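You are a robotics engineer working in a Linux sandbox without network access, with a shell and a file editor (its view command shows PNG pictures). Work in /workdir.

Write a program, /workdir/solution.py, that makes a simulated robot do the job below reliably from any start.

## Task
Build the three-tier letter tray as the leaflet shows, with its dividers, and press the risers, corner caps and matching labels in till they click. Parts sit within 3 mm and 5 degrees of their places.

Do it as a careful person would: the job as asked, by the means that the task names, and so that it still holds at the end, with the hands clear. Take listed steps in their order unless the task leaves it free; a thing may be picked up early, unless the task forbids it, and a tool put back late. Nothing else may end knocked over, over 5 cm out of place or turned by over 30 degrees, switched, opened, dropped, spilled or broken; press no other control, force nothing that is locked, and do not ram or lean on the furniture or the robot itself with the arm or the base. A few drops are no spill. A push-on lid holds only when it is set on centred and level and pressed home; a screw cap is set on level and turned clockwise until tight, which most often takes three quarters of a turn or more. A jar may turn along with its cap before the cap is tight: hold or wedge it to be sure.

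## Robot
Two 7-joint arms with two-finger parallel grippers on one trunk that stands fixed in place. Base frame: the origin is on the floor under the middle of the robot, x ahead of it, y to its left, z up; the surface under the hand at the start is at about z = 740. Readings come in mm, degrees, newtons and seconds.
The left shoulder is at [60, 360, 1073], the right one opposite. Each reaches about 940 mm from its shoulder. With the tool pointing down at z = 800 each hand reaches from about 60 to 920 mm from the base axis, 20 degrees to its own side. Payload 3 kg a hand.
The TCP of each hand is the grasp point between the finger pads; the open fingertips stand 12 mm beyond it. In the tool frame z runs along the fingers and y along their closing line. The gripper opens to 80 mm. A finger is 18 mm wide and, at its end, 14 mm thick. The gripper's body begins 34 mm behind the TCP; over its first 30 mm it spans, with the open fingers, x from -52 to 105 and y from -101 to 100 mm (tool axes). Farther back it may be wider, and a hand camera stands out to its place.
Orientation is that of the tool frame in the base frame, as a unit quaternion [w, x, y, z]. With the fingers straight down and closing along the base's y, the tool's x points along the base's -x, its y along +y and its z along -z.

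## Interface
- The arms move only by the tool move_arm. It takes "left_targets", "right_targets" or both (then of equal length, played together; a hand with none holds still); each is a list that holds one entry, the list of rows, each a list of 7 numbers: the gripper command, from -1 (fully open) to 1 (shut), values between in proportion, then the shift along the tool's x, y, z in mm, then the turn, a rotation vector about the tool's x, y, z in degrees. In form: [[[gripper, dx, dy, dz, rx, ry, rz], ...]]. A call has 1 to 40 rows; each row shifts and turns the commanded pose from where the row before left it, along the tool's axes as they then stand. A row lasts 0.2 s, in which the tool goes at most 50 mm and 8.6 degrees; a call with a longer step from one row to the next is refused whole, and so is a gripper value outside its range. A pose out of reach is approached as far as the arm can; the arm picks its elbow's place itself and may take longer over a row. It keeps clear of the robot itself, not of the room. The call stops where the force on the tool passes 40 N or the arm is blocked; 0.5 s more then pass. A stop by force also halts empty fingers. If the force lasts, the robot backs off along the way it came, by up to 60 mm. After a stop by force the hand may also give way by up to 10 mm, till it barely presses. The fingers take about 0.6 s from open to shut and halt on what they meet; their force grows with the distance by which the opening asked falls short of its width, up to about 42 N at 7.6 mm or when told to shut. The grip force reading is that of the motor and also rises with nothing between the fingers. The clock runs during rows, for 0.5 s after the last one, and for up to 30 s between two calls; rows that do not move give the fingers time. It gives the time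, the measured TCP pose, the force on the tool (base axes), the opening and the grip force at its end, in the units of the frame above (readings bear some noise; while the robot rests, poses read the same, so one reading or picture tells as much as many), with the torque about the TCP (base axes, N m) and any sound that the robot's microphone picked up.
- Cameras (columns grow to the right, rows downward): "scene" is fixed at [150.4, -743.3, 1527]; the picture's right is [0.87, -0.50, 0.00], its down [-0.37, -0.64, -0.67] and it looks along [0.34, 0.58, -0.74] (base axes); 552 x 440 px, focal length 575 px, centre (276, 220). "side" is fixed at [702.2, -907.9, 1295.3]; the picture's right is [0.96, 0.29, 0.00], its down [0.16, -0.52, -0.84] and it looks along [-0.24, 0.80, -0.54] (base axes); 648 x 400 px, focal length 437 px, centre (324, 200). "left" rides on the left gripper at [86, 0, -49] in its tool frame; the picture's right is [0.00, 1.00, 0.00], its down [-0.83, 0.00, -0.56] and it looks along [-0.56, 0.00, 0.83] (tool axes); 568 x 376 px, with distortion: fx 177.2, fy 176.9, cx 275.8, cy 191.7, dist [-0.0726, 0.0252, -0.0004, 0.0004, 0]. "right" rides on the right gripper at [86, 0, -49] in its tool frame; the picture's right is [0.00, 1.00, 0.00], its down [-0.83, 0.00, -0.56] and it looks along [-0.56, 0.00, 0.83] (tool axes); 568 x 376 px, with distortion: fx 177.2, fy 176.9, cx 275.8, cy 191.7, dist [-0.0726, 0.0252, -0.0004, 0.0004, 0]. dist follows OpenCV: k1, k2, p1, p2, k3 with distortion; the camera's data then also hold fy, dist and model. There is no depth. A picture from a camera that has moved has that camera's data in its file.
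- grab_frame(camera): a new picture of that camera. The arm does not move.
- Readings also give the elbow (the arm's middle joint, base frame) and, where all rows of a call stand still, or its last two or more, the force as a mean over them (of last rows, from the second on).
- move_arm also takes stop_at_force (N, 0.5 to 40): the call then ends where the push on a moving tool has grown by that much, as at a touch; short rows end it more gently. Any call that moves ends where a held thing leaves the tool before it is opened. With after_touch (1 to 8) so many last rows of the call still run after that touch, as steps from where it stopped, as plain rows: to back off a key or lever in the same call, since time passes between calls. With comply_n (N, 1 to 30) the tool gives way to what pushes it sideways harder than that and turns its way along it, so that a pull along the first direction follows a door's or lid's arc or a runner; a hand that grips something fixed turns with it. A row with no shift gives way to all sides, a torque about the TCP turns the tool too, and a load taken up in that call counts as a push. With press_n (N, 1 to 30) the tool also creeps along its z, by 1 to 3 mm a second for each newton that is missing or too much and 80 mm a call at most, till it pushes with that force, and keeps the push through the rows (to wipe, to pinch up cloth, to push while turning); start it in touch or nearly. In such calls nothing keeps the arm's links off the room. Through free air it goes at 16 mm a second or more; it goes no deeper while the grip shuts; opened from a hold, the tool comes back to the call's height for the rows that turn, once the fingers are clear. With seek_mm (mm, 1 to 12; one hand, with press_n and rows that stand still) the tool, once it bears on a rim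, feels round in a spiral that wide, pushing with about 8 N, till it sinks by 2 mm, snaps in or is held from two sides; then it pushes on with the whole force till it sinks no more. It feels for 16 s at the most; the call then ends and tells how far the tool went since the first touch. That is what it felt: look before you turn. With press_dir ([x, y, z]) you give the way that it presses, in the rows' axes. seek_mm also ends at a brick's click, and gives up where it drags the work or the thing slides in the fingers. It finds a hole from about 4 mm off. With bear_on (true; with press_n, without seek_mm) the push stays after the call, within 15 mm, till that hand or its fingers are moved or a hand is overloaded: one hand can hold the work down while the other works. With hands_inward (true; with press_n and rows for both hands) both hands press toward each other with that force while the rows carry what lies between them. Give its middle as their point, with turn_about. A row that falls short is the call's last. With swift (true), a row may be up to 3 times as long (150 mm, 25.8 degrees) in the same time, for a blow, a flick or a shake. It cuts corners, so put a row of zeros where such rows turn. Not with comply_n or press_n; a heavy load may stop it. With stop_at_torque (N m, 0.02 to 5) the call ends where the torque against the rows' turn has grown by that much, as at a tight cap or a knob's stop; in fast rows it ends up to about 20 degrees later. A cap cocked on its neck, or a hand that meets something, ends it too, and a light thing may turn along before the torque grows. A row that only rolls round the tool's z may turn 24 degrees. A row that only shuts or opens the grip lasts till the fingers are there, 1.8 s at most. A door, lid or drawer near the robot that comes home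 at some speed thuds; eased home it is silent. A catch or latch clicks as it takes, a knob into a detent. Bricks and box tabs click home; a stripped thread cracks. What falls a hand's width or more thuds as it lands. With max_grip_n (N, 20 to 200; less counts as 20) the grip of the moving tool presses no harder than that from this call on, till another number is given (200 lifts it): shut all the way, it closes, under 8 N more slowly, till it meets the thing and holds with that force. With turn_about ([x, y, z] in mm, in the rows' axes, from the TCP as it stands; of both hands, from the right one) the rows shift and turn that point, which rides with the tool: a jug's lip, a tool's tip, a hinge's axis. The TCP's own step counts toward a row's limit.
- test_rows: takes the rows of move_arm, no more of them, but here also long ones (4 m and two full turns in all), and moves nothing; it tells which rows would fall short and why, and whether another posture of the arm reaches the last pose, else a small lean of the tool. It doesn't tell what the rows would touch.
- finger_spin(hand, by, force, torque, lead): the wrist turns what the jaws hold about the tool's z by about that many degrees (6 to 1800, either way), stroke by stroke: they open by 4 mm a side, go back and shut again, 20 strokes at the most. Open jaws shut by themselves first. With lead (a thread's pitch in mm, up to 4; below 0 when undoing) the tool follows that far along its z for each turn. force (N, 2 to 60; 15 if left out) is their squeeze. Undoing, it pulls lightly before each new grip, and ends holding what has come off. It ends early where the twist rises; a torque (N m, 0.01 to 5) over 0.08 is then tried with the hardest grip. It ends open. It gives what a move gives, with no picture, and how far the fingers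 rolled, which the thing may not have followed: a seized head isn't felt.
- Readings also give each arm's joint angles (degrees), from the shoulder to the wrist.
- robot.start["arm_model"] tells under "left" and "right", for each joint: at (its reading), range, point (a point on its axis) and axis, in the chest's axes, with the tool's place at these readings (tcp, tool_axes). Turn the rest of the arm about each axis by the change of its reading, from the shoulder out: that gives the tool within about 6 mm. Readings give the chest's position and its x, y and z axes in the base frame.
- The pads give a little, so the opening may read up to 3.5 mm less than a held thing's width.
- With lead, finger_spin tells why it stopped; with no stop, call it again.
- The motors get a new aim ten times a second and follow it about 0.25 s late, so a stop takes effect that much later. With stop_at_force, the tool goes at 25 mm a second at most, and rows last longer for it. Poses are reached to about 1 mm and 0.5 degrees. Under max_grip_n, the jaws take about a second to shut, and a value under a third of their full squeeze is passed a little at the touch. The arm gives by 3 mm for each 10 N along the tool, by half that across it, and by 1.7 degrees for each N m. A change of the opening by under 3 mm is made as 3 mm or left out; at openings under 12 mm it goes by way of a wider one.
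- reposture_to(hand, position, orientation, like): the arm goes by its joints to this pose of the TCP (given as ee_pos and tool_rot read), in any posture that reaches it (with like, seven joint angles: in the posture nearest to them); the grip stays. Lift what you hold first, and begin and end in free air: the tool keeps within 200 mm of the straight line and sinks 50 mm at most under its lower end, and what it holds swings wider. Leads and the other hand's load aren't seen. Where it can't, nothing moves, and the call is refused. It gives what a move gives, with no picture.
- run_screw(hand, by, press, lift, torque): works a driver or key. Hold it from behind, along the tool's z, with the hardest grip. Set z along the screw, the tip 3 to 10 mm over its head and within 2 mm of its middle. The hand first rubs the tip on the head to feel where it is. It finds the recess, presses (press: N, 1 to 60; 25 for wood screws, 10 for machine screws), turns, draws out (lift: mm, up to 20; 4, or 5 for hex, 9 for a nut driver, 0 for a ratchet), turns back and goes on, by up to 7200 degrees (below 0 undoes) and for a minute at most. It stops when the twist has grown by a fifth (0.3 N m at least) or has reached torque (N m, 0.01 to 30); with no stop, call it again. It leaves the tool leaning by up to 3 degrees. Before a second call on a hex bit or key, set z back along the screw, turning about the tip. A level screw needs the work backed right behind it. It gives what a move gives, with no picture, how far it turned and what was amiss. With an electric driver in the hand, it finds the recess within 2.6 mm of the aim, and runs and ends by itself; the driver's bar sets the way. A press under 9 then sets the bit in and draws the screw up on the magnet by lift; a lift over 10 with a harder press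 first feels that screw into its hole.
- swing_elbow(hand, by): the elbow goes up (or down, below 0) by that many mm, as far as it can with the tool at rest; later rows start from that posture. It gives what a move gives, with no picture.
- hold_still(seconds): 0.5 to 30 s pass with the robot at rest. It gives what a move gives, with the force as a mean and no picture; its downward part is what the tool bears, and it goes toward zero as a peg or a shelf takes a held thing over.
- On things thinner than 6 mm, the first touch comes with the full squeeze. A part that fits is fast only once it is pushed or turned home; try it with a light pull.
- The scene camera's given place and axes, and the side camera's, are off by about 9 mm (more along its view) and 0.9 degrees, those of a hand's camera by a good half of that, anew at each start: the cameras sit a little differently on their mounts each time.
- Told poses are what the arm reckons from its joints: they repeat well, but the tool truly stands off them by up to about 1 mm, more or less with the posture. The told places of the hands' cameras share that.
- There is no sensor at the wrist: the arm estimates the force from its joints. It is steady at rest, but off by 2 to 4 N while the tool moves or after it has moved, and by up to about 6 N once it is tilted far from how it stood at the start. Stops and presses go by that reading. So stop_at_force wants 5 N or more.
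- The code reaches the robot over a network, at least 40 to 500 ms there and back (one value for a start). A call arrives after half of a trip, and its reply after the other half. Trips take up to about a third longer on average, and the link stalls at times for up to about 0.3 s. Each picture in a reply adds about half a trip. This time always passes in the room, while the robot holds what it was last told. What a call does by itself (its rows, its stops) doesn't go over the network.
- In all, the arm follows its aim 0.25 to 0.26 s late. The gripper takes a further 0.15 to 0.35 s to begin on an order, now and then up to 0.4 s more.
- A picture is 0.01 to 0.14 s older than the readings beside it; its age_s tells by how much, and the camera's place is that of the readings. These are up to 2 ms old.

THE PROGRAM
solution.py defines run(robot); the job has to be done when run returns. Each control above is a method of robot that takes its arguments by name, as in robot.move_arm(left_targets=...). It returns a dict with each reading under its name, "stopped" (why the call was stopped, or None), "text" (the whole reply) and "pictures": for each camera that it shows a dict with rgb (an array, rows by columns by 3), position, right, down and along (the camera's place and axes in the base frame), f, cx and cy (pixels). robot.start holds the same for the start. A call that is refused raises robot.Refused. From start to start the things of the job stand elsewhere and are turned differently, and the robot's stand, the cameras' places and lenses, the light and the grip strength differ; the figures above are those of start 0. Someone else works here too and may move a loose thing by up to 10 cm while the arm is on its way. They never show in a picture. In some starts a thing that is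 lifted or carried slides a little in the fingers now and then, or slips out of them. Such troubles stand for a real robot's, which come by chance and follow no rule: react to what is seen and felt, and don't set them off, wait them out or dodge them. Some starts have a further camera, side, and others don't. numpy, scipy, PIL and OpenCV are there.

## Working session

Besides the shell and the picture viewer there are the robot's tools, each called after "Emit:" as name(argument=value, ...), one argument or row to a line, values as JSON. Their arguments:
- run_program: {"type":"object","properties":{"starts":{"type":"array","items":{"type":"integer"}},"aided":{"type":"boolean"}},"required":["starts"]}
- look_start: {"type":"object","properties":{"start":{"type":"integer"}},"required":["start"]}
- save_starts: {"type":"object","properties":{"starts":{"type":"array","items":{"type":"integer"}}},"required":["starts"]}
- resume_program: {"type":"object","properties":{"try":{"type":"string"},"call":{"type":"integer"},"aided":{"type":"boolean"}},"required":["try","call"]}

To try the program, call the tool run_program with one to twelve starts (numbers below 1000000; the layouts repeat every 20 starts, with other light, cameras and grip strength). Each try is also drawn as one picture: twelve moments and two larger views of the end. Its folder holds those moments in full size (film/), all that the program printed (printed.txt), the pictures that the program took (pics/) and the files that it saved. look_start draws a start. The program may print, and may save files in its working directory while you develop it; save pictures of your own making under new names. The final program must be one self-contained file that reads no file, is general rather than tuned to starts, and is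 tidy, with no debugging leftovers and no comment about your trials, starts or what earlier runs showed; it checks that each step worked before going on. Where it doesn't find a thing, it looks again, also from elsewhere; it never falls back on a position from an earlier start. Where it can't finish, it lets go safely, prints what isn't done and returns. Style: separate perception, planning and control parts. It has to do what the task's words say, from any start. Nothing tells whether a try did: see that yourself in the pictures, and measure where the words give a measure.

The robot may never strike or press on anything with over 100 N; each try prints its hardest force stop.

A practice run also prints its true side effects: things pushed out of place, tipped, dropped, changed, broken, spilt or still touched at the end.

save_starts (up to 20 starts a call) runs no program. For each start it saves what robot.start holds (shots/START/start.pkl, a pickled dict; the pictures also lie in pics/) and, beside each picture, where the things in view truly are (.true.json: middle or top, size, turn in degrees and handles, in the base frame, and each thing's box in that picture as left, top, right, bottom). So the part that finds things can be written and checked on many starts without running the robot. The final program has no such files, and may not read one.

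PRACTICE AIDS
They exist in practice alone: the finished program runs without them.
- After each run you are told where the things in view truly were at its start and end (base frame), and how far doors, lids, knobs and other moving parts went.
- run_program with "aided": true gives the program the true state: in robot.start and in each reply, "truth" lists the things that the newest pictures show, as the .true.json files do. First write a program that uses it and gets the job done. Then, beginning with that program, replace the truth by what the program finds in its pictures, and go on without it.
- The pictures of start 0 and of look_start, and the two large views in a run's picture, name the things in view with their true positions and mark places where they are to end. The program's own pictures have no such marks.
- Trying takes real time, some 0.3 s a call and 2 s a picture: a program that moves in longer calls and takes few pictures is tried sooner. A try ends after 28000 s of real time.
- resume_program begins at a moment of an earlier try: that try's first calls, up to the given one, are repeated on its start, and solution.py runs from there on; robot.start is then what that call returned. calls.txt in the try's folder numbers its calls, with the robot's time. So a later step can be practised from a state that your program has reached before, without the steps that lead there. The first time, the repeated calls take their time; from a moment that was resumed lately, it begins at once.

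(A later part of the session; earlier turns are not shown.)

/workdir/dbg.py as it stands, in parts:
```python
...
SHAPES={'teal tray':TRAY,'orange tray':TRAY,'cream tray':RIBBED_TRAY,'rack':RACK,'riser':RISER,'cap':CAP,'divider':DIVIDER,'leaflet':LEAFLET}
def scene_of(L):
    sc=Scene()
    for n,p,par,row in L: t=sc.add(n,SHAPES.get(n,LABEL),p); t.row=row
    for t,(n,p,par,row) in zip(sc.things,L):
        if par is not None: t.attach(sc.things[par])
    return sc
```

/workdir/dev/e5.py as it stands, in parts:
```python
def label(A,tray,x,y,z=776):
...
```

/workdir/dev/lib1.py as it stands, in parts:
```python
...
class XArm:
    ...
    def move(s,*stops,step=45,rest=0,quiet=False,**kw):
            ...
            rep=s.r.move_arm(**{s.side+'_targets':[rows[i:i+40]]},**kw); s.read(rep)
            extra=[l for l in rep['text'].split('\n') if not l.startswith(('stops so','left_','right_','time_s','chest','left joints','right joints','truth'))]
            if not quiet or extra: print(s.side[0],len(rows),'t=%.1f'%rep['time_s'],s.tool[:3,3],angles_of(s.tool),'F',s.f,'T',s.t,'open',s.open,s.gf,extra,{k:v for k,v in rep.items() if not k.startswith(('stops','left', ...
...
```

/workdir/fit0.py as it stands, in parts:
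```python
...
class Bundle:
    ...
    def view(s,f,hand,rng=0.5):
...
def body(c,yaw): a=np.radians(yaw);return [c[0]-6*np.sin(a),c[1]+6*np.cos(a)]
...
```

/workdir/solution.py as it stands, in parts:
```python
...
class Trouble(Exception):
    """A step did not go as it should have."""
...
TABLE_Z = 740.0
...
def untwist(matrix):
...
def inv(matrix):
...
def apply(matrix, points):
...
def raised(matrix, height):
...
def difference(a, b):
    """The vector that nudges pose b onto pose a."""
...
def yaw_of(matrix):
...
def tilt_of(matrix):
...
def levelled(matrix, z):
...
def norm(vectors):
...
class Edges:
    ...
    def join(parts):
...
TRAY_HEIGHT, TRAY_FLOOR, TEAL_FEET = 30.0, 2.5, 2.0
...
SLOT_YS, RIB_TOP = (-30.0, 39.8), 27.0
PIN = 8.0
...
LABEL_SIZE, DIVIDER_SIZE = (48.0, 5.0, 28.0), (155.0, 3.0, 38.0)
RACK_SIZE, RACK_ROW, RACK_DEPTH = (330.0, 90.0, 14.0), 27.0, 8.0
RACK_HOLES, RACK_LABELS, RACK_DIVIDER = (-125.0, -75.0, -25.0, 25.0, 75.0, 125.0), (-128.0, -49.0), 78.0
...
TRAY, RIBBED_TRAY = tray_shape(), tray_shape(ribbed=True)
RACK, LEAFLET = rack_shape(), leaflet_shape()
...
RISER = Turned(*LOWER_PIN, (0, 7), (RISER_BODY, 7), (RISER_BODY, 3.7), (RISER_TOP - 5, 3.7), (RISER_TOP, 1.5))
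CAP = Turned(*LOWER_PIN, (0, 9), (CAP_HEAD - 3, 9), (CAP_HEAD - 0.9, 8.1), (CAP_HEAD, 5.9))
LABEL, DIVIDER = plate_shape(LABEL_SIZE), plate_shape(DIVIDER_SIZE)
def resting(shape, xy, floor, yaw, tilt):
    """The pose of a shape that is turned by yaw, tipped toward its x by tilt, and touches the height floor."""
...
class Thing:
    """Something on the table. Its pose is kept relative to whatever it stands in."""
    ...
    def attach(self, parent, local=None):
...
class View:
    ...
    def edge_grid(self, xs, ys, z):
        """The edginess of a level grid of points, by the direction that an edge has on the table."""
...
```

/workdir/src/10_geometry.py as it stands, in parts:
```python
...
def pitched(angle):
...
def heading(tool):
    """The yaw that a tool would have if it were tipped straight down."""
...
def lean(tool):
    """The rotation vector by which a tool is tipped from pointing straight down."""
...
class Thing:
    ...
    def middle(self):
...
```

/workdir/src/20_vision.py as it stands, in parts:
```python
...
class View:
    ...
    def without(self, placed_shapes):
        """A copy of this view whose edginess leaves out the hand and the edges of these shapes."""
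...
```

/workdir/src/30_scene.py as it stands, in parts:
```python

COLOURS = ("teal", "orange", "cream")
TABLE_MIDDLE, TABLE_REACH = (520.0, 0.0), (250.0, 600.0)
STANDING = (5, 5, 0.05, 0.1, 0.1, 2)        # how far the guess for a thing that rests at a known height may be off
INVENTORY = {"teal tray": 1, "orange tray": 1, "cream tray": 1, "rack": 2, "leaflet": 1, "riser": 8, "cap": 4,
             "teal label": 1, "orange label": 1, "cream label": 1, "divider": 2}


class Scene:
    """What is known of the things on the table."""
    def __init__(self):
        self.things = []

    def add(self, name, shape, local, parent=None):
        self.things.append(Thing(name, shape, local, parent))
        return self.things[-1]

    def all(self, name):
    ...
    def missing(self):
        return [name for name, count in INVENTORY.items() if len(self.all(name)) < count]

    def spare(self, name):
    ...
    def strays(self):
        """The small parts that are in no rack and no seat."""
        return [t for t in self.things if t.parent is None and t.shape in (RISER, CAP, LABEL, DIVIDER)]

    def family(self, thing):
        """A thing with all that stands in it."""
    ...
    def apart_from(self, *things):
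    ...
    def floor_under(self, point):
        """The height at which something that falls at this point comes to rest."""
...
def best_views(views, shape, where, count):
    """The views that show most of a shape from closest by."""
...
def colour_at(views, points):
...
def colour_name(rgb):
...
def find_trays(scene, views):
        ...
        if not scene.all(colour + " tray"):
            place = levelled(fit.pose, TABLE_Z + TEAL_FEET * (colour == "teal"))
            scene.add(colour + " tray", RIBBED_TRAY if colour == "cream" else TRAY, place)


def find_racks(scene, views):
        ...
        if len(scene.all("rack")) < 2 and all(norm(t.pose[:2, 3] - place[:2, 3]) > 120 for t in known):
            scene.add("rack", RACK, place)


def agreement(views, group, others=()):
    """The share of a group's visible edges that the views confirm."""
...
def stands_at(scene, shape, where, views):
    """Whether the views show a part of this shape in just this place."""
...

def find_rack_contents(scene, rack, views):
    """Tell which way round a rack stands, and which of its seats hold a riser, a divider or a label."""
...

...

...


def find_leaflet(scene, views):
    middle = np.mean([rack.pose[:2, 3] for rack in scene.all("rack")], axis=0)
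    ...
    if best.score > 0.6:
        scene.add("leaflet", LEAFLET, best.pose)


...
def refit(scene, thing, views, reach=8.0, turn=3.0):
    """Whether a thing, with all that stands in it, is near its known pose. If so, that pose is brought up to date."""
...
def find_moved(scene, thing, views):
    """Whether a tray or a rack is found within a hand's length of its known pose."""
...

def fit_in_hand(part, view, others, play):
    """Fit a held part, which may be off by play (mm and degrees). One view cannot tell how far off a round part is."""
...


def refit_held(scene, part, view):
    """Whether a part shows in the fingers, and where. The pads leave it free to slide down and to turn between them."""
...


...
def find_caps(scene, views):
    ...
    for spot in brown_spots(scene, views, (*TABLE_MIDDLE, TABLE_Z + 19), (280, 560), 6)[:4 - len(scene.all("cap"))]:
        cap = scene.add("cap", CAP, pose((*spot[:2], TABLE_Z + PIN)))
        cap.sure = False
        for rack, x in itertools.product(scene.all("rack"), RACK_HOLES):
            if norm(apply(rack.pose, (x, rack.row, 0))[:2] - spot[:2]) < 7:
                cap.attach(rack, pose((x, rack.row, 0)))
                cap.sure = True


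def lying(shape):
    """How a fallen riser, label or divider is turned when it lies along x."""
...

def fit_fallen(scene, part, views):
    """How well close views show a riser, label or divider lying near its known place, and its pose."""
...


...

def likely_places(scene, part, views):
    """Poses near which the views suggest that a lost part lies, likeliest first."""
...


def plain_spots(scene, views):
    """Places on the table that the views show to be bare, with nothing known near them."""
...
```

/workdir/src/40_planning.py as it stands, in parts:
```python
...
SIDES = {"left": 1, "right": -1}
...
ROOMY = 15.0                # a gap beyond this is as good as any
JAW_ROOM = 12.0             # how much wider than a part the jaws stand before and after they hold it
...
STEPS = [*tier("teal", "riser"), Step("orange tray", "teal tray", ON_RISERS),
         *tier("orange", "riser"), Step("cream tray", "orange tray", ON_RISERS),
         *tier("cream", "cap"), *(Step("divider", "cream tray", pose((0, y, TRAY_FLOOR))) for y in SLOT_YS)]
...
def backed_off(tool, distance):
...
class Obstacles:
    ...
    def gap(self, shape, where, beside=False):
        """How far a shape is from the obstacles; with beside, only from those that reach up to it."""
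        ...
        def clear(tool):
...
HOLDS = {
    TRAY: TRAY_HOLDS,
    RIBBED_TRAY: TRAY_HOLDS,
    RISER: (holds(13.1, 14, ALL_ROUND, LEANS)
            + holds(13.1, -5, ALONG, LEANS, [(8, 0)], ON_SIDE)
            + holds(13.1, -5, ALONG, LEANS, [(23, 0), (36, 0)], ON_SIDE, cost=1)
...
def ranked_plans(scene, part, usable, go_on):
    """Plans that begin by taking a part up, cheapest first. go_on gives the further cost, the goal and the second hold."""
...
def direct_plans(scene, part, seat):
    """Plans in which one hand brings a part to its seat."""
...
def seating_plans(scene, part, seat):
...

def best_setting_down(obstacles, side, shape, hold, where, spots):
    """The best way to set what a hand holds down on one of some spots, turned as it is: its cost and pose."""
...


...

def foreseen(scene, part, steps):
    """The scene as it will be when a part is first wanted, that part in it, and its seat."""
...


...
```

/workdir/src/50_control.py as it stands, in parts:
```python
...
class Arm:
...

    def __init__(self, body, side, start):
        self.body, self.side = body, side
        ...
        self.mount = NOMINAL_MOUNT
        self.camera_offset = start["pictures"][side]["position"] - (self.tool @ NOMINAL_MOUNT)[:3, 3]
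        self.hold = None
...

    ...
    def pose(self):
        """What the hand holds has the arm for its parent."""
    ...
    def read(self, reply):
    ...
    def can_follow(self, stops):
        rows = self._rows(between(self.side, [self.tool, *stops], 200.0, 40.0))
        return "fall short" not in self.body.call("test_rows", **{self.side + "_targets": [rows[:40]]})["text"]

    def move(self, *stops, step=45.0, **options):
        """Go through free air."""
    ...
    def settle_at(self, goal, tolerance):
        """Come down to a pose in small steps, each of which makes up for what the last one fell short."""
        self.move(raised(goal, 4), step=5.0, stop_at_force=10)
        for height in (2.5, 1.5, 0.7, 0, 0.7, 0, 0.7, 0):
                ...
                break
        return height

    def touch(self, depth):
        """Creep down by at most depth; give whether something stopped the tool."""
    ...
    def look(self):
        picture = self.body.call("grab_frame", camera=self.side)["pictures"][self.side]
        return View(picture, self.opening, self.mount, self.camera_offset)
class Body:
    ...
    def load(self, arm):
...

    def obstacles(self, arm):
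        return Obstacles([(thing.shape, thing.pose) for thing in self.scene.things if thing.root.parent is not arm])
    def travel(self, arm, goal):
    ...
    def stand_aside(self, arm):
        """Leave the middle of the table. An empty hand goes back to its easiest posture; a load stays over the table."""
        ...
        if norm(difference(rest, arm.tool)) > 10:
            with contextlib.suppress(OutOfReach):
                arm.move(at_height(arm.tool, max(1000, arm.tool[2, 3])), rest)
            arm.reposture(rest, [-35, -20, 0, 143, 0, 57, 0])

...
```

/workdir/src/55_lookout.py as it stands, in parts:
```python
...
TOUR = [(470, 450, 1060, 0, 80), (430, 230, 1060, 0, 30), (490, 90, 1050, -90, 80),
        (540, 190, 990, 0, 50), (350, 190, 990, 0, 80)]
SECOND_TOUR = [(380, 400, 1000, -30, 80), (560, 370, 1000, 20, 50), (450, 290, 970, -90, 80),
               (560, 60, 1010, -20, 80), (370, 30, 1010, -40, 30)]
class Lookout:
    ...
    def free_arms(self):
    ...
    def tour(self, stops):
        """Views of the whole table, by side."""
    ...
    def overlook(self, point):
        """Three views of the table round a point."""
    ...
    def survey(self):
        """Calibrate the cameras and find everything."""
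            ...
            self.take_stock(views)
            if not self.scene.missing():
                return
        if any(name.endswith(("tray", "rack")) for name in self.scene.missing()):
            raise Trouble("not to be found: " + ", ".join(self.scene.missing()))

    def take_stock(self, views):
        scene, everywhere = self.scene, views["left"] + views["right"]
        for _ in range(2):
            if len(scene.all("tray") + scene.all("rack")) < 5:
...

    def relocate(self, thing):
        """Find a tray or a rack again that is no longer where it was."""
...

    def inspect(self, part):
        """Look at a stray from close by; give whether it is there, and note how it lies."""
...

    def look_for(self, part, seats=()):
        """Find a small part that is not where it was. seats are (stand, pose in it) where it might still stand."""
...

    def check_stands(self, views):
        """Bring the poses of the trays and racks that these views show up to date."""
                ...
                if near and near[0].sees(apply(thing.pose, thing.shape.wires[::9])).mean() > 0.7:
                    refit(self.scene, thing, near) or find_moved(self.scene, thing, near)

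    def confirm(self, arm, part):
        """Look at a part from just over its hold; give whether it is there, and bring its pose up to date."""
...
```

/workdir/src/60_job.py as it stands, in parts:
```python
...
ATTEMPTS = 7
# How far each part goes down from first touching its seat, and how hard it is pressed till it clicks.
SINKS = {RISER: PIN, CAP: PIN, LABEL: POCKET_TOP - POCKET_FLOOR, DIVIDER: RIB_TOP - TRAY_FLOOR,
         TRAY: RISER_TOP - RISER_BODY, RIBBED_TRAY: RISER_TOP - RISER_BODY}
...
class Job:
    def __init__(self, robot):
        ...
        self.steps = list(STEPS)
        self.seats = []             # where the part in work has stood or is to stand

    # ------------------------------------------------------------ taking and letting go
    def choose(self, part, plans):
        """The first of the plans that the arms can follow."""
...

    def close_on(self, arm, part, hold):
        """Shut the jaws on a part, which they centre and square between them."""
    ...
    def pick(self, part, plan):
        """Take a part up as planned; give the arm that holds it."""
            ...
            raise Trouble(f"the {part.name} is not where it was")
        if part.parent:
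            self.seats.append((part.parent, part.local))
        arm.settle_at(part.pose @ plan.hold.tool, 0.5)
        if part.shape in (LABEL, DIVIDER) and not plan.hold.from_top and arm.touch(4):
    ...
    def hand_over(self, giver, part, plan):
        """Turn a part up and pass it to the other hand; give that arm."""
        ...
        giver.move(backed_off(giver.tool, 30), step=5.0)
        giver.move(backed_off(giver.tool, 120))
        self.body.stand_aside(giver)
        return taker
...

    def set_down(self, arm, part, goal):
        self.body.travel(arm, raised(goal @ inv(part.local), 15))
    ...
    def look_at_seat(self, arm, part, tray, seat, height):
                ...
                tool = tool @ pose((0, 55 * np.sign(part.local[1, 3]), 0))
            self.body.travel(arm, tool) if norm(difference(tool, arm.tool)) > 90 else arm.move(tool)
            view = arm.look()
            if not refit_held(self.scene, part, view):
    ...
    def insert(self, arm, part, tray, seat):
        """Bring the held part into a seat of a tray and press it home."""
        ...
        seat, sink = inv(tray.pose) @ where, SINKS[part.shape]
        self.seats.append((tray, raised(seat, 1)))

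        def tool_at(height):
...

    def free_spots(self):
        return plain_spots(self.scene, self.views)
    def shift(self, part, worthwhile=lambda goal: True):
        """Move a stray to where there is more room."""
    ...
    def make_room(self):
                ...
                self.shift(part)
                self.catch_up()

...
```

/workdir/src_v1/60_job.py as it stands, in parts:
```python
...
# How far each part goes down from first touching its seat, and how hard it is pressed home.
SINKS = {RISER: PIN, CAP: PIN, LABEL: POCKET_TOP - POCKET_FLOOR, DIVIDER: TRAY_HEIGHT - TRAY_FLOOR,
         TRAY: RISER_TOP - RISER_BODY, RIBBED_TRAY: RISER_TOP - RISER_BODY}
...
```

```bash
cd /workdir && python - <<'E'
p='src/30_scene.py'; s=open(p).read()
a=s.index('def find_rack_contents('); b=s.index('def find_leaflet(')
s=s[:a]+'''def rack_seats(row):
    """What a rack with its holes in this row has seats for, and where."""
    return ([(RISER if x < 50 else CAP, pose((x, row, 0))) for x in RACK_HOLES]
            + [(DIVIDER, pose((RACK_DIVIDER, -row, -RACK_DEPTH)))]
            + [(LABEL, pose((x, -row, -RACK_DEPTH))) for x in RACK_LABELS])


def empty_seats(scene, rack):
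    return [(shape, seat) for shape, seat in rack_seats(rack.row)
            if all(norm(t.local[:3, 3] - seat[:3, 3]) > 10 for t in scene.family(rack)[1:])]


def find_rack_contents(scene, rack, views):
    """Tell which way round a rack stands, and which of its seats hold a riser, a divider or a label."""
    near = best_views(views, RACK, rack.pose, 4)
    if len(scene.family(rack)) == 1:
        ways = itertools.product((rack.pose, rack.pose @ pose(yaw=180)), (-RACK_ROW, RACK_ROW))
        rack.pose, rack.row = max(ways, key=lambda way: agreement(
            near, [(shape, way[0] @ seat) for shape, seat in rack_seats(way[1]) if shape is not CAP], [(RACK, way[0])]))
    for shape, seat in empty_seats(scene, rack):
        where = rack.pose @ seat
        if shape is LABEL and stands_at(scene, shape, where, near):
            top = apply(where, [(x, 0, LABEL_SIZE[2]) for x in range(-20, 21, 5)])
            scene.add(colour_name(colour_at(best_views(near, shape, where, 2), top)) + " label", seat, rack)
        elif shape in (RISER, DIVIDER) and stands_at(scene, shape, where, near):
            scene.add("riser" if shape is RISER else "divider", seat, rack)


'''+s[b:]
s=s.replace('''INVENTORY = {"teal tray": 1, "orange tray": 1, "cream tray": 1, "rack": 2, "leaflet": 1, "riser": 8, "cap": 4,
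             "teal label": 1, "orange label": 1, "cream label": 1, "divider": 2}
''','''INVENTORY = {"teal tray": (TRAY, 1), "orange tray": (TRAY, 1), "cream tray": (RIBBED_TRAY, 1), "rack": (RACK, 2),
             "teal label": (LABEL, 1), "orange label": (LABEL, 1), "cream label": (LABEL, 1), "riser": (RISER, 8),
             "cap": (CAP, 4), "divider": (DIVIDER, 2), "leaflet": (LEAFLET, 1)}
SMALL = (RISER, CAP, LABEL, DIVIDER)
''')
s=s.replace('''        self.things = []

    def add(self, name, shape, local, parent=None):
        self.things.append(Thing(name, shape, local, parent))''','''        self.things = []
        self.bare = []              # spots on the table where nothing unknown lies

    def add(self, name, local, parent=None):
        self.things.append(Thing(name, INVENTORY[name][0], local, parent))''')
s=s.replace('''[name for name, count in INVENTORY.items() if len(self.all(name)) < count]''','''[name for name, (_, count) in INVENTORY.items() for _ in range(count - len(self.all(name)))]''')
s=s.replace('t.shape in (RISER, CAP, LABEL, DIVIDER)]','t.shape in SMALL]')
s=s.replace('''            place = levelled(fit.pose, TABLE_Z + TEAL_FEET * (colour == "teal"))
            scene.add(colour + " tray", RIBBED_TRAY if colour == "cream" else TRAY, place)''','''            scene.add(colour + " tray", levelled(fit.pose, TABLE_Z + TEAL_FEET * (colour == "teal")))''')
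s=s.replace('scene.add("rack", RACK, place)','scene.add("rack", place)').replace('scene.add("leaflet", LEAFLET, best.pose)','scene.add("leaflet", best.pose)')
s=s.replace('''        cap = scene.add("cap", CAP, pose((*spot[:2], TABLE_Z + PIN)))
        cap.sure = False
        for rack, x in itertools.product(scene.all("rack"), RACK_HOLES):
            if norm(apply(rack.pose, (x, rack.row, 0))[:2] - spot[:2]) < 7:
                cap.attach(rack, pose((x, rack.row, 0)))
                cap.sure = True
''','''        holes = [(seat, rack) for rack in scene.all("rack") for shape, seat in empty_seats(scene, rack)
                 if shape is CAP and norm((rack.pose @ seat)[:2, 3] - spot[:2]) < 7]
        scene.add("cap", *(holes[0] if holes else [pose((*spot[:2], TABLE_Z + PIN))])).sure = bool(holes)
''')
a=s.index('def plain_spots(')
s=s[:a]+'''def bare_spots(scene, views):
    """Places on the table where the views show nothing but known things."""
    xs, ys = np.arange(310.0, 641, 5), np.arange(-520.0, 521, 5)
    busy = np.max([view.without(scene.apart_from()).edge_grid(xs, ys, TABLE_Z).max(0) for view in views], axis=0)
    busy = cv2.blur((busy > 128).astype(np.float32), (15, 15))
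    return [np.array([xs[i], ys[j]]) for i in range(6, len(xs) - 6, 4) for j in range(6, len(ys) - 6, 4)
            if busy[i, j] < 0.15]
'''
s=s.replace('COLOURS = ("teal", "orange", "cream")\n','')
open(p,'w').write(s)

p='src/40_planning.py'; s=open(p).read()
a=s.index('def best_setting_down('); b=s.index('def foreseen(')
s=s[:a]+'''def free_spots(scene, part):
    """Bare spots with room all round, away from the stack and from where a part is now, nearest first."""
    points = np.vstack([apply(where, shape.skin)[:, :2] for shape, where in scene.apart_from(part)])
    room = 35 + norm(part.shape.high - part.shape.low) / 2 * (part.shape in SMALL)
    stack = scene["teal tray"].middle[:2]
    spots = [spot for spot in scene.bare if norm(spot - stack) > 260 and norm(spot - part.middle[:2]) > 40
             and scene.floor_under(spot) == TABLE_Z and norm(points - spot).min() > room]
    return sorted(spots, key=lambda spot: norm(spot - part.middle[:2]))


def best_setting_down(obstacles, side, part, hold, spots):
    """The first of some spots on which a hand can set a part down, turned as it is: the cost, and the part's pose."""
    for spot in spots:
        goal = resting(part.shape, part.pose, spot, TABLE_Z)
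        if obstacles.gap(part.shape, goal, beside=True) > ROOMY - 3:
            cost = obstacles.cost(side, raised(goal @ hold.tool, 2), hold.width + JAW_ROOM)
            if np.isfinite(cost):
                return cost, goal
    return np.inf, None


def shifting_plans(scene, part):
    """Plans that only move a part to a spot where there is more room to take it."""
    spots = free_spots(scene, part)
    return ranked_plans(scene, part, HOLDS[part.shape],
                        lambda obstacles, side, hold: (*best_setting_down(obstacles, side, part, hold, spots), None))


'''+s[b:]
s=s.replace("resting(part.shape, part.pose, spot, TABLE_Z)\n        if obstacles.gap(part.shape, goal, beside=True)","resting(part.shape, part.pose, spot, TABLE_Z)\n        if obstacles.gap(part.shape, raised(goal, 2), beside=True)")
open(p,'w').write(s)

p='src/50_control.py'; s=open(p).read()
s=s.replace('''                break
        return height
''','''                break
''')
s=s.replace('''            with contextlib.suppress(OutOfReach):
                arm.move(at_height(arm.tool, max(1000, arm.tool[2, 3])), rest)
''','''            clear = backed_off(arm.tool, 120 * (norm(lean(arm.tool)) > 30))
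            with contextlib.suppress(OutOfReach):
                arm.move(clear, at_height(clear, max(1000, clear[2, 3])), rest)
''')
s=s.replace('''    def obstacles(self, arm):''','''    def check_loads(self):
        """Note it if a hand has lost what it held."""
        for arm in self.arms.values():
            part = self.load(arm)
            if part and arm.opening < 0.4 * min(arm.hold.width, 7):
                part.attach(None)
                part.pose = levelled(part.pose, TABLE_Z)
                part.sure = False

    def obstacles(self, arm):''')
open(p,'w').write(s)

p='src/55_lookout.py'; s=open(p).read()
s=s.replace('''            if not self.scene.missing():
                return
        if any(name.endswith(("tray", "rack")) for name in self.scene.missing()):
            raise Trouble("not to be found: " + ", ".join(self.scene.missing()))
''','''            if not self.scene.missing():
                break
        for name in self.scene.missing():
            if INVENTORY[name][0] not in SMALL:
                raise Trouble(f"the {name} is not to be found")
            self.scene.add(name, pose((*TABLE_MIDDLE, TABLE_Z))).sure = False
        self.scene.bare = bare_spots(self.scene, views["left"] + views["right"])
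''')
a=s.index('    def relocate('); b=s.index('    def inspect(')
s=s[:a]+'''    def widening_views(self, point):
        """Views of the place round a point, then of the whole table, then of the whole table from elsewhere."""
        yield self.overlook(point)
        for stops in (TOUR, SECOND_TOUR):
            yield sum(self.tour(stops).values(), [])

    def relocate(self, thing):
        """Find a tray or a rack again that is no longer where it was."""
        thing.sure = any(find_moved(self.scene, thing, views) for views in self.widening_views(thing.middle))
        if not thing.sure:
            raise Trouble(f"the {thing.name} is not to be found")

'''+s[b:]
a=s.index('    def look_for('); b=s.index('    def check_stands(')
s=s[:a]+'''    def look_for(self, part, step):
        """Find a small part that is not where it was. It may have dropped into a rack's seat or into that of the step."""
        scene, tried = self.scene, []
        scene.things.remove(part)
        try:
            for views in self.widening_views(part.middle):
                self.check_stands(views)
                seats = [(rack, seat) for rack in scene.all("rack") for shape, seat in empty_seats(scene, rack)
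                         if shape is part.shape] + [(scene[step.tray], raised(step.seat, 1))] * (step.name == part.name)
                for stand, seat in seats:
                    if stands_at(scene, part.shape, stand.pose @ seat, views):
                        part.attach(stand, seat)
                        part.sure = True
                        return
                for where in likely_places(scene, part, views)[:2]:
                    part.attach(None, where)
                    if all(norm(part.middle - point) > 25 for point in tried):
                        tried.append(part.middle)
                        if self.inspect(part):
                            return
            raise Trouble(f"the {part.name} is not to be found")
        finally:
            scene.things.append(part)

'''+s[b:]
s=s.replace('''                    refit(self.scene, thing, near) or find_moved(self.scene, thing, near)
''','''                    if not refit(self.scene, thing, near):
                        find_moved(self.scene, thing, near)
''')
s=s.replace('''    def confirm(self''','''    def catch_up(self, step):
        """Look again for whatever is not sure to be where it was, the large things first."""
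        for thing in sorted(self.scene.things, key=lambda thing: thing.shape in SMALL):
            if not thing.sure and thing.shape in SMALL:
                self.look_for(thing, step)
            elif not thing.sure:
                self.relocate(thing)

    def confirm(self''')
open(p,'w').write(s)

p='src/60_job.py'; s=open(p).read()
s=s.replace('DIVIDER: RIB_TOP - TRAY_FLOOR','DIVIDER: TRAY_HEIGHT - TRAY_FLOOR')
s=s.replace('''        self.seats = []             # where the part in work has stood or is to stand
''','')
s=s.replace('''        if part.parent:
            self.seats.append((part.parent, part.local))
''','').replace('''        self.seats.append((tray, raised(seat, 1)))
''','')
s=s.replace('''        giver.move(backed_off(giver.tool, 120))
''','')
s=s.replace('''            self.body.travel(arm, tool) if norm(difference(tool, arm.tool)) > 90 else arm.move(tool)
''','''            self.body.travel(arm, tool)
''')
a=s.index('    def free_spots(')
s=s[:a]+'''    def shift(self, part):
        """Move a stray to where there is more room, if it can be taken at all."""
        plan = self.choose(part, shifting_plans(self.scene, part))
        if plan:
            self.set_down(self.pick(part, plan), part, plan.goal)
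            self.lookout.catch_up(self.steps[0])

    def make_room(self):
        """Move the strays that cannot be taken to their seats from where they lie, now or when the stack has grown."""
        for part in self.scene.strays():
            if not any(seating_plans(*foreseen(self.scene, part, self.steps))):
                self.shift(part)

    def fetch(self, name, seat):
        """Take up a part for a seat, strays first; give the arm that holds it ready, and the part."""
        def effort(part):
            best = next((plan.cost for plan in direct_plans(self.scene, part, seat)), 100)
            return best + norm(part.middle - seat[:3, 3]) / 500

        strays = [part for part in self.scene.strays() if part.name == name]
        for part in strays + sorted((part for part in self.scene.spare(name) if part not in strays), key=effort):
            plan = self.choose(part, seating_plans(self.scene, part, seat))
            if plan:
                arm = self.pick(part, plan)
                return (self.hand_over(arm, part, plan) if plan.second else arm), part
        for part in strays[:1]:
            self.shift(part)
        raise Trouble(f"no {name} could be taken from where it was")

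    def clear_hands(self):
        """Bring both hands out of the way, and set down what they still hold."""
        self.body.check_loads()
        for arm in self.lookout.free_arms():
            self.body.stand_aside(arm)
        for arm in self.body.arms.values():
            part = self.body.load(arm)
            if part:
                _, goal = best_setting_down(self.body.obstacles(arm), arm.side, part,
                                            arm.hold._replace(tool=inv(part.local)), free_spots(self.scene, part))
                if goal is None:
                    raise Trouble(f"there is no room to set the {part.name} down")
                self.set_down(arm, part, goal)
                self.body.stand_aside(arm)

    def do(self, step):
        tray = self.scene[step.tray]
        for _ in range(ATTEMPTS):
            try:
                self.clear_hands()
                self.lookout.catch_up(step)
                self.make_room()
                arm, part = self.fetch(step.name, tray.pose @ step.seat)
                return self.insert(arm, part, tray, step.seat)
            except Trouble as trouble:
                print(f"{step.name}: {trouble}")
        raise Trouble(f"the {step.name} could not be fitted")

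    def build(self):
        self.lookout.survey()
        while self.steps:
            self.do(self.steps[0])
            self.steps.pop(0)


def run(robot):
    job = Job(robot)
    try:
        job.build()
    except Trouble as trouble:
        print(f"Not finished, because {trouble}. Left to fit:", ", ".join(step.name for step in job.steps))
    for _ in range(2):
        with contextlib.suppress(Trouble):
            job.clear_hands()
'''
open(p,'w').write(s)
E
cat > dev/hook.py <<'E'


import pickle, time, sys, traceback, os
np.set_printoptions(precision=2, suppress=True, linewidth=200)
JOB, CALLS, CUR = [], [0], {}
def dump_scene(scene):
    return [(t.name, t.pose, scene.things.index(t.parent) if t.parent in scene.things else None, t.row) for t in scene.things]
def say(*a): print(f'[{CALLS[0]}]', *a, file=open('log.txt', 'a'))
def wrap_(owner, name):
    def deco(new):
        old = owner[name] if isinstance(owner, dict) else getattr(owner, name)
        f = lambda *a, **k: new(old, *a, **k)
        if isinstance(owner, dict): owner[name] = f
        else: setattr(owner, name, f)
    return deco
G = globals()
@wrap_(Body, 'call')
def _(old, self, n, **k):
    CALLS[0] += 1; rep = old(self, n, **k)
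    if 'truth' in rep: CUR['truth'] = rep['truth']
    if n == 'grab_frame':
        arm = self.arms[k['camera']]
        by = [f.name for f in traceback.extract_stack() if f.name not in ('<lambda>', '_')][-6:]
        pickle.dump(dict(pic=rep['pictures'][arm.side], open=arm.opening, mount=arm.mount, offset=arm.camera_offset, side=arm.side, call=CALLS[0], scene=dump_scene(self.scene), truth=rep.get('truth'), by=by), open(f'v{CALLS[0]:04d}.pkl', 'wb'))
    elif n == 'test_rows':
        if 'short' in rep['text']: say('  test', rep['text'][:200])
    else:
        print(CALLS[0], n, *[np.round(np.r_[rep[h + '_ee_pos'], rep[h + '_joint angles']]).astype(int).tolist() for h in SIDES if h + '_ee_pos' in rep], file=open('joints.txt', 'a'))
        extra = [l for l in rep['text'].split('\n') if l and not l.startswith(('stops so', 'left_', 'right_', 'time_s', 'chest', 'left joints', 'right joints', 'truth'))]
        if extra and not (k.get('stop_at_force') == 5.0 and len(extra) == 1 and 'stopped' in extra[0]): say('  #', str(extra)[:260])
    return rep
@wrap_(Job, '__init__')
def _(old, self, robot): JOB[:] = [self]; old(self, robot)
@wrap_(Trouble, '__init__')
def _(old, self, *a): say('TROUBLE', *a); old(self, *a)
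@wrap_(G, 'locate')
def _(old, *a, **k): CUR['fit'] = old(*a, **k); return CUR['fit']
@wrap_(G, 'refit')
def _(old, scene, thing, *a, **k):
    p = thing.pose; r = old(scene, thing, *a, **k); f = CUR['fit']; say('  refit', thing.name, difference(thing.pose, p), f'{f.score:.2f} {f.support:.0f}'); return r
@wrap_(G, 'fit_in_hand')
def _(old, part, *a): r = old(part, *a); CUR['hand'] = r[0]; say('  inhand', part.name, difference(r[1], part.pose), f'{r[0].score:.2f} {r[0].support:.0f}') if len(a[1]) == 1 else 0; return r
@wrap_(G, 'refit_held')
def _(old, scene, part, view):
    p = part.local; r = old(scene, part, view); f = CUR['hand']; say('  held', part.name, difference(part.local, p), f'{f.score:.2f} {f.support:.0f}', r); return r
@wrap_(G, 'fit_cap')
def _(old, *a): r = old(*a); say('  cap', round(r[0], 2), r[1][:3, 3], 'tilt', round(tilt_of(r[1])), 'yaw', round(yaw_of(r[1] @ pitched(-tilt_of(r[1]))))); return r
@wrap_(G, 'fit_fallen')
def _(old, scene, part, *a): r = old(scene, part, *a); say('  fallen', part.name, round(r[0], 2), apply(r[1], part.shape.middle), 'z', r[1][:3, 2], 'x', r[1][:3, 0]); return r
@wrap_(G, 'likely_places')
def _(old, scene, part, *a): r = old(scene, part, *a); say('  likely', [apply(w, part.shape.middle).round().tolist() for w in r[:4]]); return r
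@wrap_(Job, 'pick')
def _(old, self, part, plan):
    p, g = part.pose, part.pose @ plan.hold.tool
    say('PICK', part.name, p[:3, 3].round(), plan.side, 'hd', round(heading(g)), 'lean', round(norm(lean(g))), 'w', plan.hold.width, 'cost', round(plan.cost, 1), 'HANDOVER' * bool(plan.second), 'cpu', round(time.process_time()))
    return old(self, part, plan)
@wrap_(Job, 'close_on')
def _(old, self, arm, part, hold):
    e = untwist(inv(part.pose @ hold.tool) @ arm.tool)[:3]
    try: return old(self, arm, part, hold)
    finally: say('  closed', arm.opening, e)
@wrap_(Job, 'set_down')
def _(old, self, arm, part, goal): say('SETDOWN', part.name, goal[:3, 3].round()); return old(self, arm, part, goal)
@wrap_(Job, 'insert')
def _(old, self, arm, part, tray, seat):
    CUR.update(part=part, tray=tray, seat=seat)
    try: r = old(self, arm, part, tray, seat); say('DONE', part.name); return r
    finally: CUR.pop('part')
def off(arm):
    return pose(yaw=heading(arm.tool))[:3, :3].T @ (CUR['part'].pose[:3, 3] - (CUR['tray'].pose @ CUR['seat'])[:3, 3]) if 'part' in CUR else arm.tool[:3, 3]
@wrap_(Arm, 'touch')
def _(old, self, *a): b = off(self); r = old(self, *a); say('  touch', b, '->', off(self), 'lean', round(norm(lean(self.tool))), r); return r
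@wrap_(Arm, 'press')
def _(old, self, *a): old(self, *a); say('  press', a, self.clicked, off(self))
def save_state(job):
    T = job.scene.things
    st = dict(things=[(t.name, t.local, T.index(t.parent) if t.parent in T else None, t.row, t.fitted, t.sure) for t in T], bare=job.scene.bare, steps=len(job.steps),
              arms={s: (a.mount, a.camera_offset, a.asked_opening) for s, a in job.body.arms.items()}, call=CALLS[0])
    pickle.dump(st, open(f'state{CALLS[0]:04d}.pkl', 'wb'))
def load_scene(scene, st):
    for n, local, par, row, fitted, sure in st['things']:
        t = scene.add(n, local); t.row, t.fitted, t.sure = row, fitted, sure
    for t, e in zip(scene.things, st['things']): t.parent = None if e[2] is None else scene.things[e[2]]
    scene.bare = st['bare']; return scene
def load_state(job, st):
    load_scene(job.scene, st); job.steps = STEPS[len(STEPS) - st['steps']:]
    for s, a in job.body.arms.items(): a.mount, a.camera_offset, a.asked_opening = st['arms'][s]
    CALLS[0] = st['call']
@wrap_(Lookout, 'catch_up')
def _(old, self, step): save_state(JOB[0]); return old(self, step)
E
cat > resume.sh <<'E'
#!/bin/bash
# usage: resume.sh runs/NNN_startS CALL [extra files] : builds solution.py that continues from the saved state
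cd /workdir; f=$1/state$(printf %04d $2).pkl; shift; shift
python - "$f" <<'PY' > /tmp/resume_part.py
import sys,base64
print("\nimport base64\n_STATE = pickle.loads(base64.b64decode('%s'))"%base64.b64encode(open(sys.argv[1],'rb').read()).decode())
print("_init3 = Job.__init__\ndef _init4(self, robot):\n    robot.start.setdefault('pictures', {})\n    for s in SIDES: robot.start['pictures'].setdefault(s, {'position': np.zeros(3)})\n    _init3(self, robot); load_state(self, _STATE)\nJob.__init__ = _init4\nLookout.survey = lambda self: None")
PY
./build.sh dev/hook.py /tmp/resume_part.py "$@"
E
python - <<'E'
p='dbg.py'; s=open(p).read()
s=s[:s.index('SHAPES=')]+'''def scene_of(L):
    sc=Scene()
    for n,p,par,row in L: t=sc.add(n,p); t.row=row
    for t,(n,p,par,row) in zip(sc.things,L):
        if par is not None: t.attach(sc.things[par])
    return sc
def state_scene(f):
    st=load(f); scene=Scene()
    for n, local, par, row, fitted, sure in st['things']:
        t = scene.add(n, local); t.row, t.fitted, t.sure = row, fitted, sure
    for t, e in zip(scene.things, st['things']): t.parent = None if e[2] is None else scene.things[e[2]]
    scene.bare = st['bare']; return scene, STEPS[len(STEPS) - st['steps']:]
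'''
open(p,'w').write(s)
E
./build.sh dev/hook.py; python -m pyflakes solution.py 2>&1 | head; cat > t20.py <<'E'
from dbg import *
import glob,time
# offline: planner + stands_at on old confirm views
sc=scene_of(load('runs/019_start9/'+sorted(f.split('/')[-1] for f in glob.glob('runs/019_start9/v*.pkl'))[10])['scene'])
for name in ('teal label','riser','orange tray','cream label','cap','divider'):
    for p in sc.all(name)[:4]:
        t=time.time(); pl=next(seating_plans(*foreseen(sc,p,STEPS)),None)
        print(name,p.pose[:3,3].round(),pl and (round(pl.cost,1),pl.side,pl.hold.width,round(norm(lean(pl.hold.tool)))),round(time.time()-t,1))
for name,turned in (('riser',lying(RISER)),('cap',pitched(90)),('cap',pitched(180)),('cap',pitched(53)),('cream label',lying(LABEL)),('divider',lying(DIVIDER))):
  for yaw in (0,120,240):
    f,p,seat=foreseen(sc,sc.all(name)[0],STEPS); p.attach(None,resting(p.shape,pose(yaw=yaw)@turned,(380,-330),740))
    t=time.time(); pl=next(seating_plans(f,p,seat),None)
    print(name,round(tilt_of(p.pose)),yaw,pl and (round(pl.cost,1),pl.side,pl.hold.width,round(norm(lean(p.pose@pl.hold.tool))),pl.second and (pl.second.tool[:3,3].round(),round(heading(pl.goal@pl.hold.tool)),round(heading(pl.goal@pl.second.tool)),round(norm(lean(pl.goal@pl.second.tool))))),round(time.time()-t,1))
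E
python t20.py
```

```text
python3.13: No module named pyflakes
teal label [321. 169. 746.] (np.float64(7.9), 'right', 47.0, 0) 0.3
riser [ 324. -182.  754.] (np.float64(0.4), 'right', 13.1, 0) 0.6
riser [ 374. -182.  754.] (np.float64(0.3), 'right', 13.1, 0) 0.6
riser [ 424. -182.  754.] (np.float64(0.3), 'right', 13.1, 0) 0.6
riser [ 474. -182.  754.] (np.float64(0.2), 'right', 13.1, 0) 0.6
orange tray [452. 378. 740.] (np.float64(0.0), 'left', 2.8, 0) 0.1
cream label [400. 167. 746.] None 0.1
cap [523. 109. 754.] (np.float64(2.7), 'left', 16.7, 12) 0.8
cap [ 524. -182.  754.] (np.float64(2.4), 'right', 16.7, 12) 0.5
cap [573. 108. 754.] (np.float64(5.7), 'left', 16.7, 24) 1.4
cap [ 574. -152.  748.] None 1.1
divider [ 527. -236.  746.] (np.float64(0.0), 'right', 2.3, 0) 0.0
divider [527. 163. 746.] (np.float64(1.7), 'left', 2.3, 0) 0.2
riser 90 0 (np.float64(10.1), 'right', 13.1, 0, (array([ 0.,  0., 32.]), 90, -90, 45)) 0.7
riser 90 120 None 0.1
riser 90 240 None 0.8
cap 90 0 (np.float64(5.1), 'right', 6.8, 0, (array([ 0.,  0., 14.]), 90, 0, 45)) 1.2
cap 90 120 (np.float64(4.7), 'right', 6.8, 0, (array([ 0.,  0., 14.]), 90, 0, 45)) 1.0
cap 90 240 None 0.8
cap 180 0 (np.float64(3.2), 'right', 16.7, 0, (array([ 0.,  0., 14.]), -45, -45, 90)) 7.7
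cap 180 120 (np.float64(3.2), 'right', 16.7, 0, (array([ 0.,  0., 14.]), -45, -45, 90)) 8.3
cap 180 240 (np.float64(3.2), 'right', 16.7, 0, (array([ 0.,  0., 14.]), -45, -45, 90)) 6.3
cap 53 0 (np.float64(5.3), 'right', 16.7, 17, None) 0.4
cap 53 120 (np.float64(10.4), 'right', 16.7, 17, None) 0.5
cap 53 240 (np.float64(6.2), 'right', 16.7, 17, None) 0.2
cream label 90 0 (np.float64(2.3), 'right', 47.0, 0, (array([ 0.,  0., 31.]), 90, 0, 45)) 0.4
cream label 90 120 (np.float64(2.0), 'right', 47.0, 0, (array([ 0.,  0., 31.]), 90, 0, 45)) 0.3
cream label 90 240 None 0.2
divider 90 0 (np.float64(2.0), 'right', 37.0, 0, (array([ 0.,  0., 36.]), -180, 0, 45)) 0.4
divider 90 120 (np.float64(3.0), 'right', 37.0, 0, (array([ 0.,  0., 36.]), 0, -180, 45)) 0.2
divider 90 240 (np.float64(1.9), 'right', 37.0, 0, (array([ 0.,  0., 36.]), -180, 180, 45)) 0.4
```

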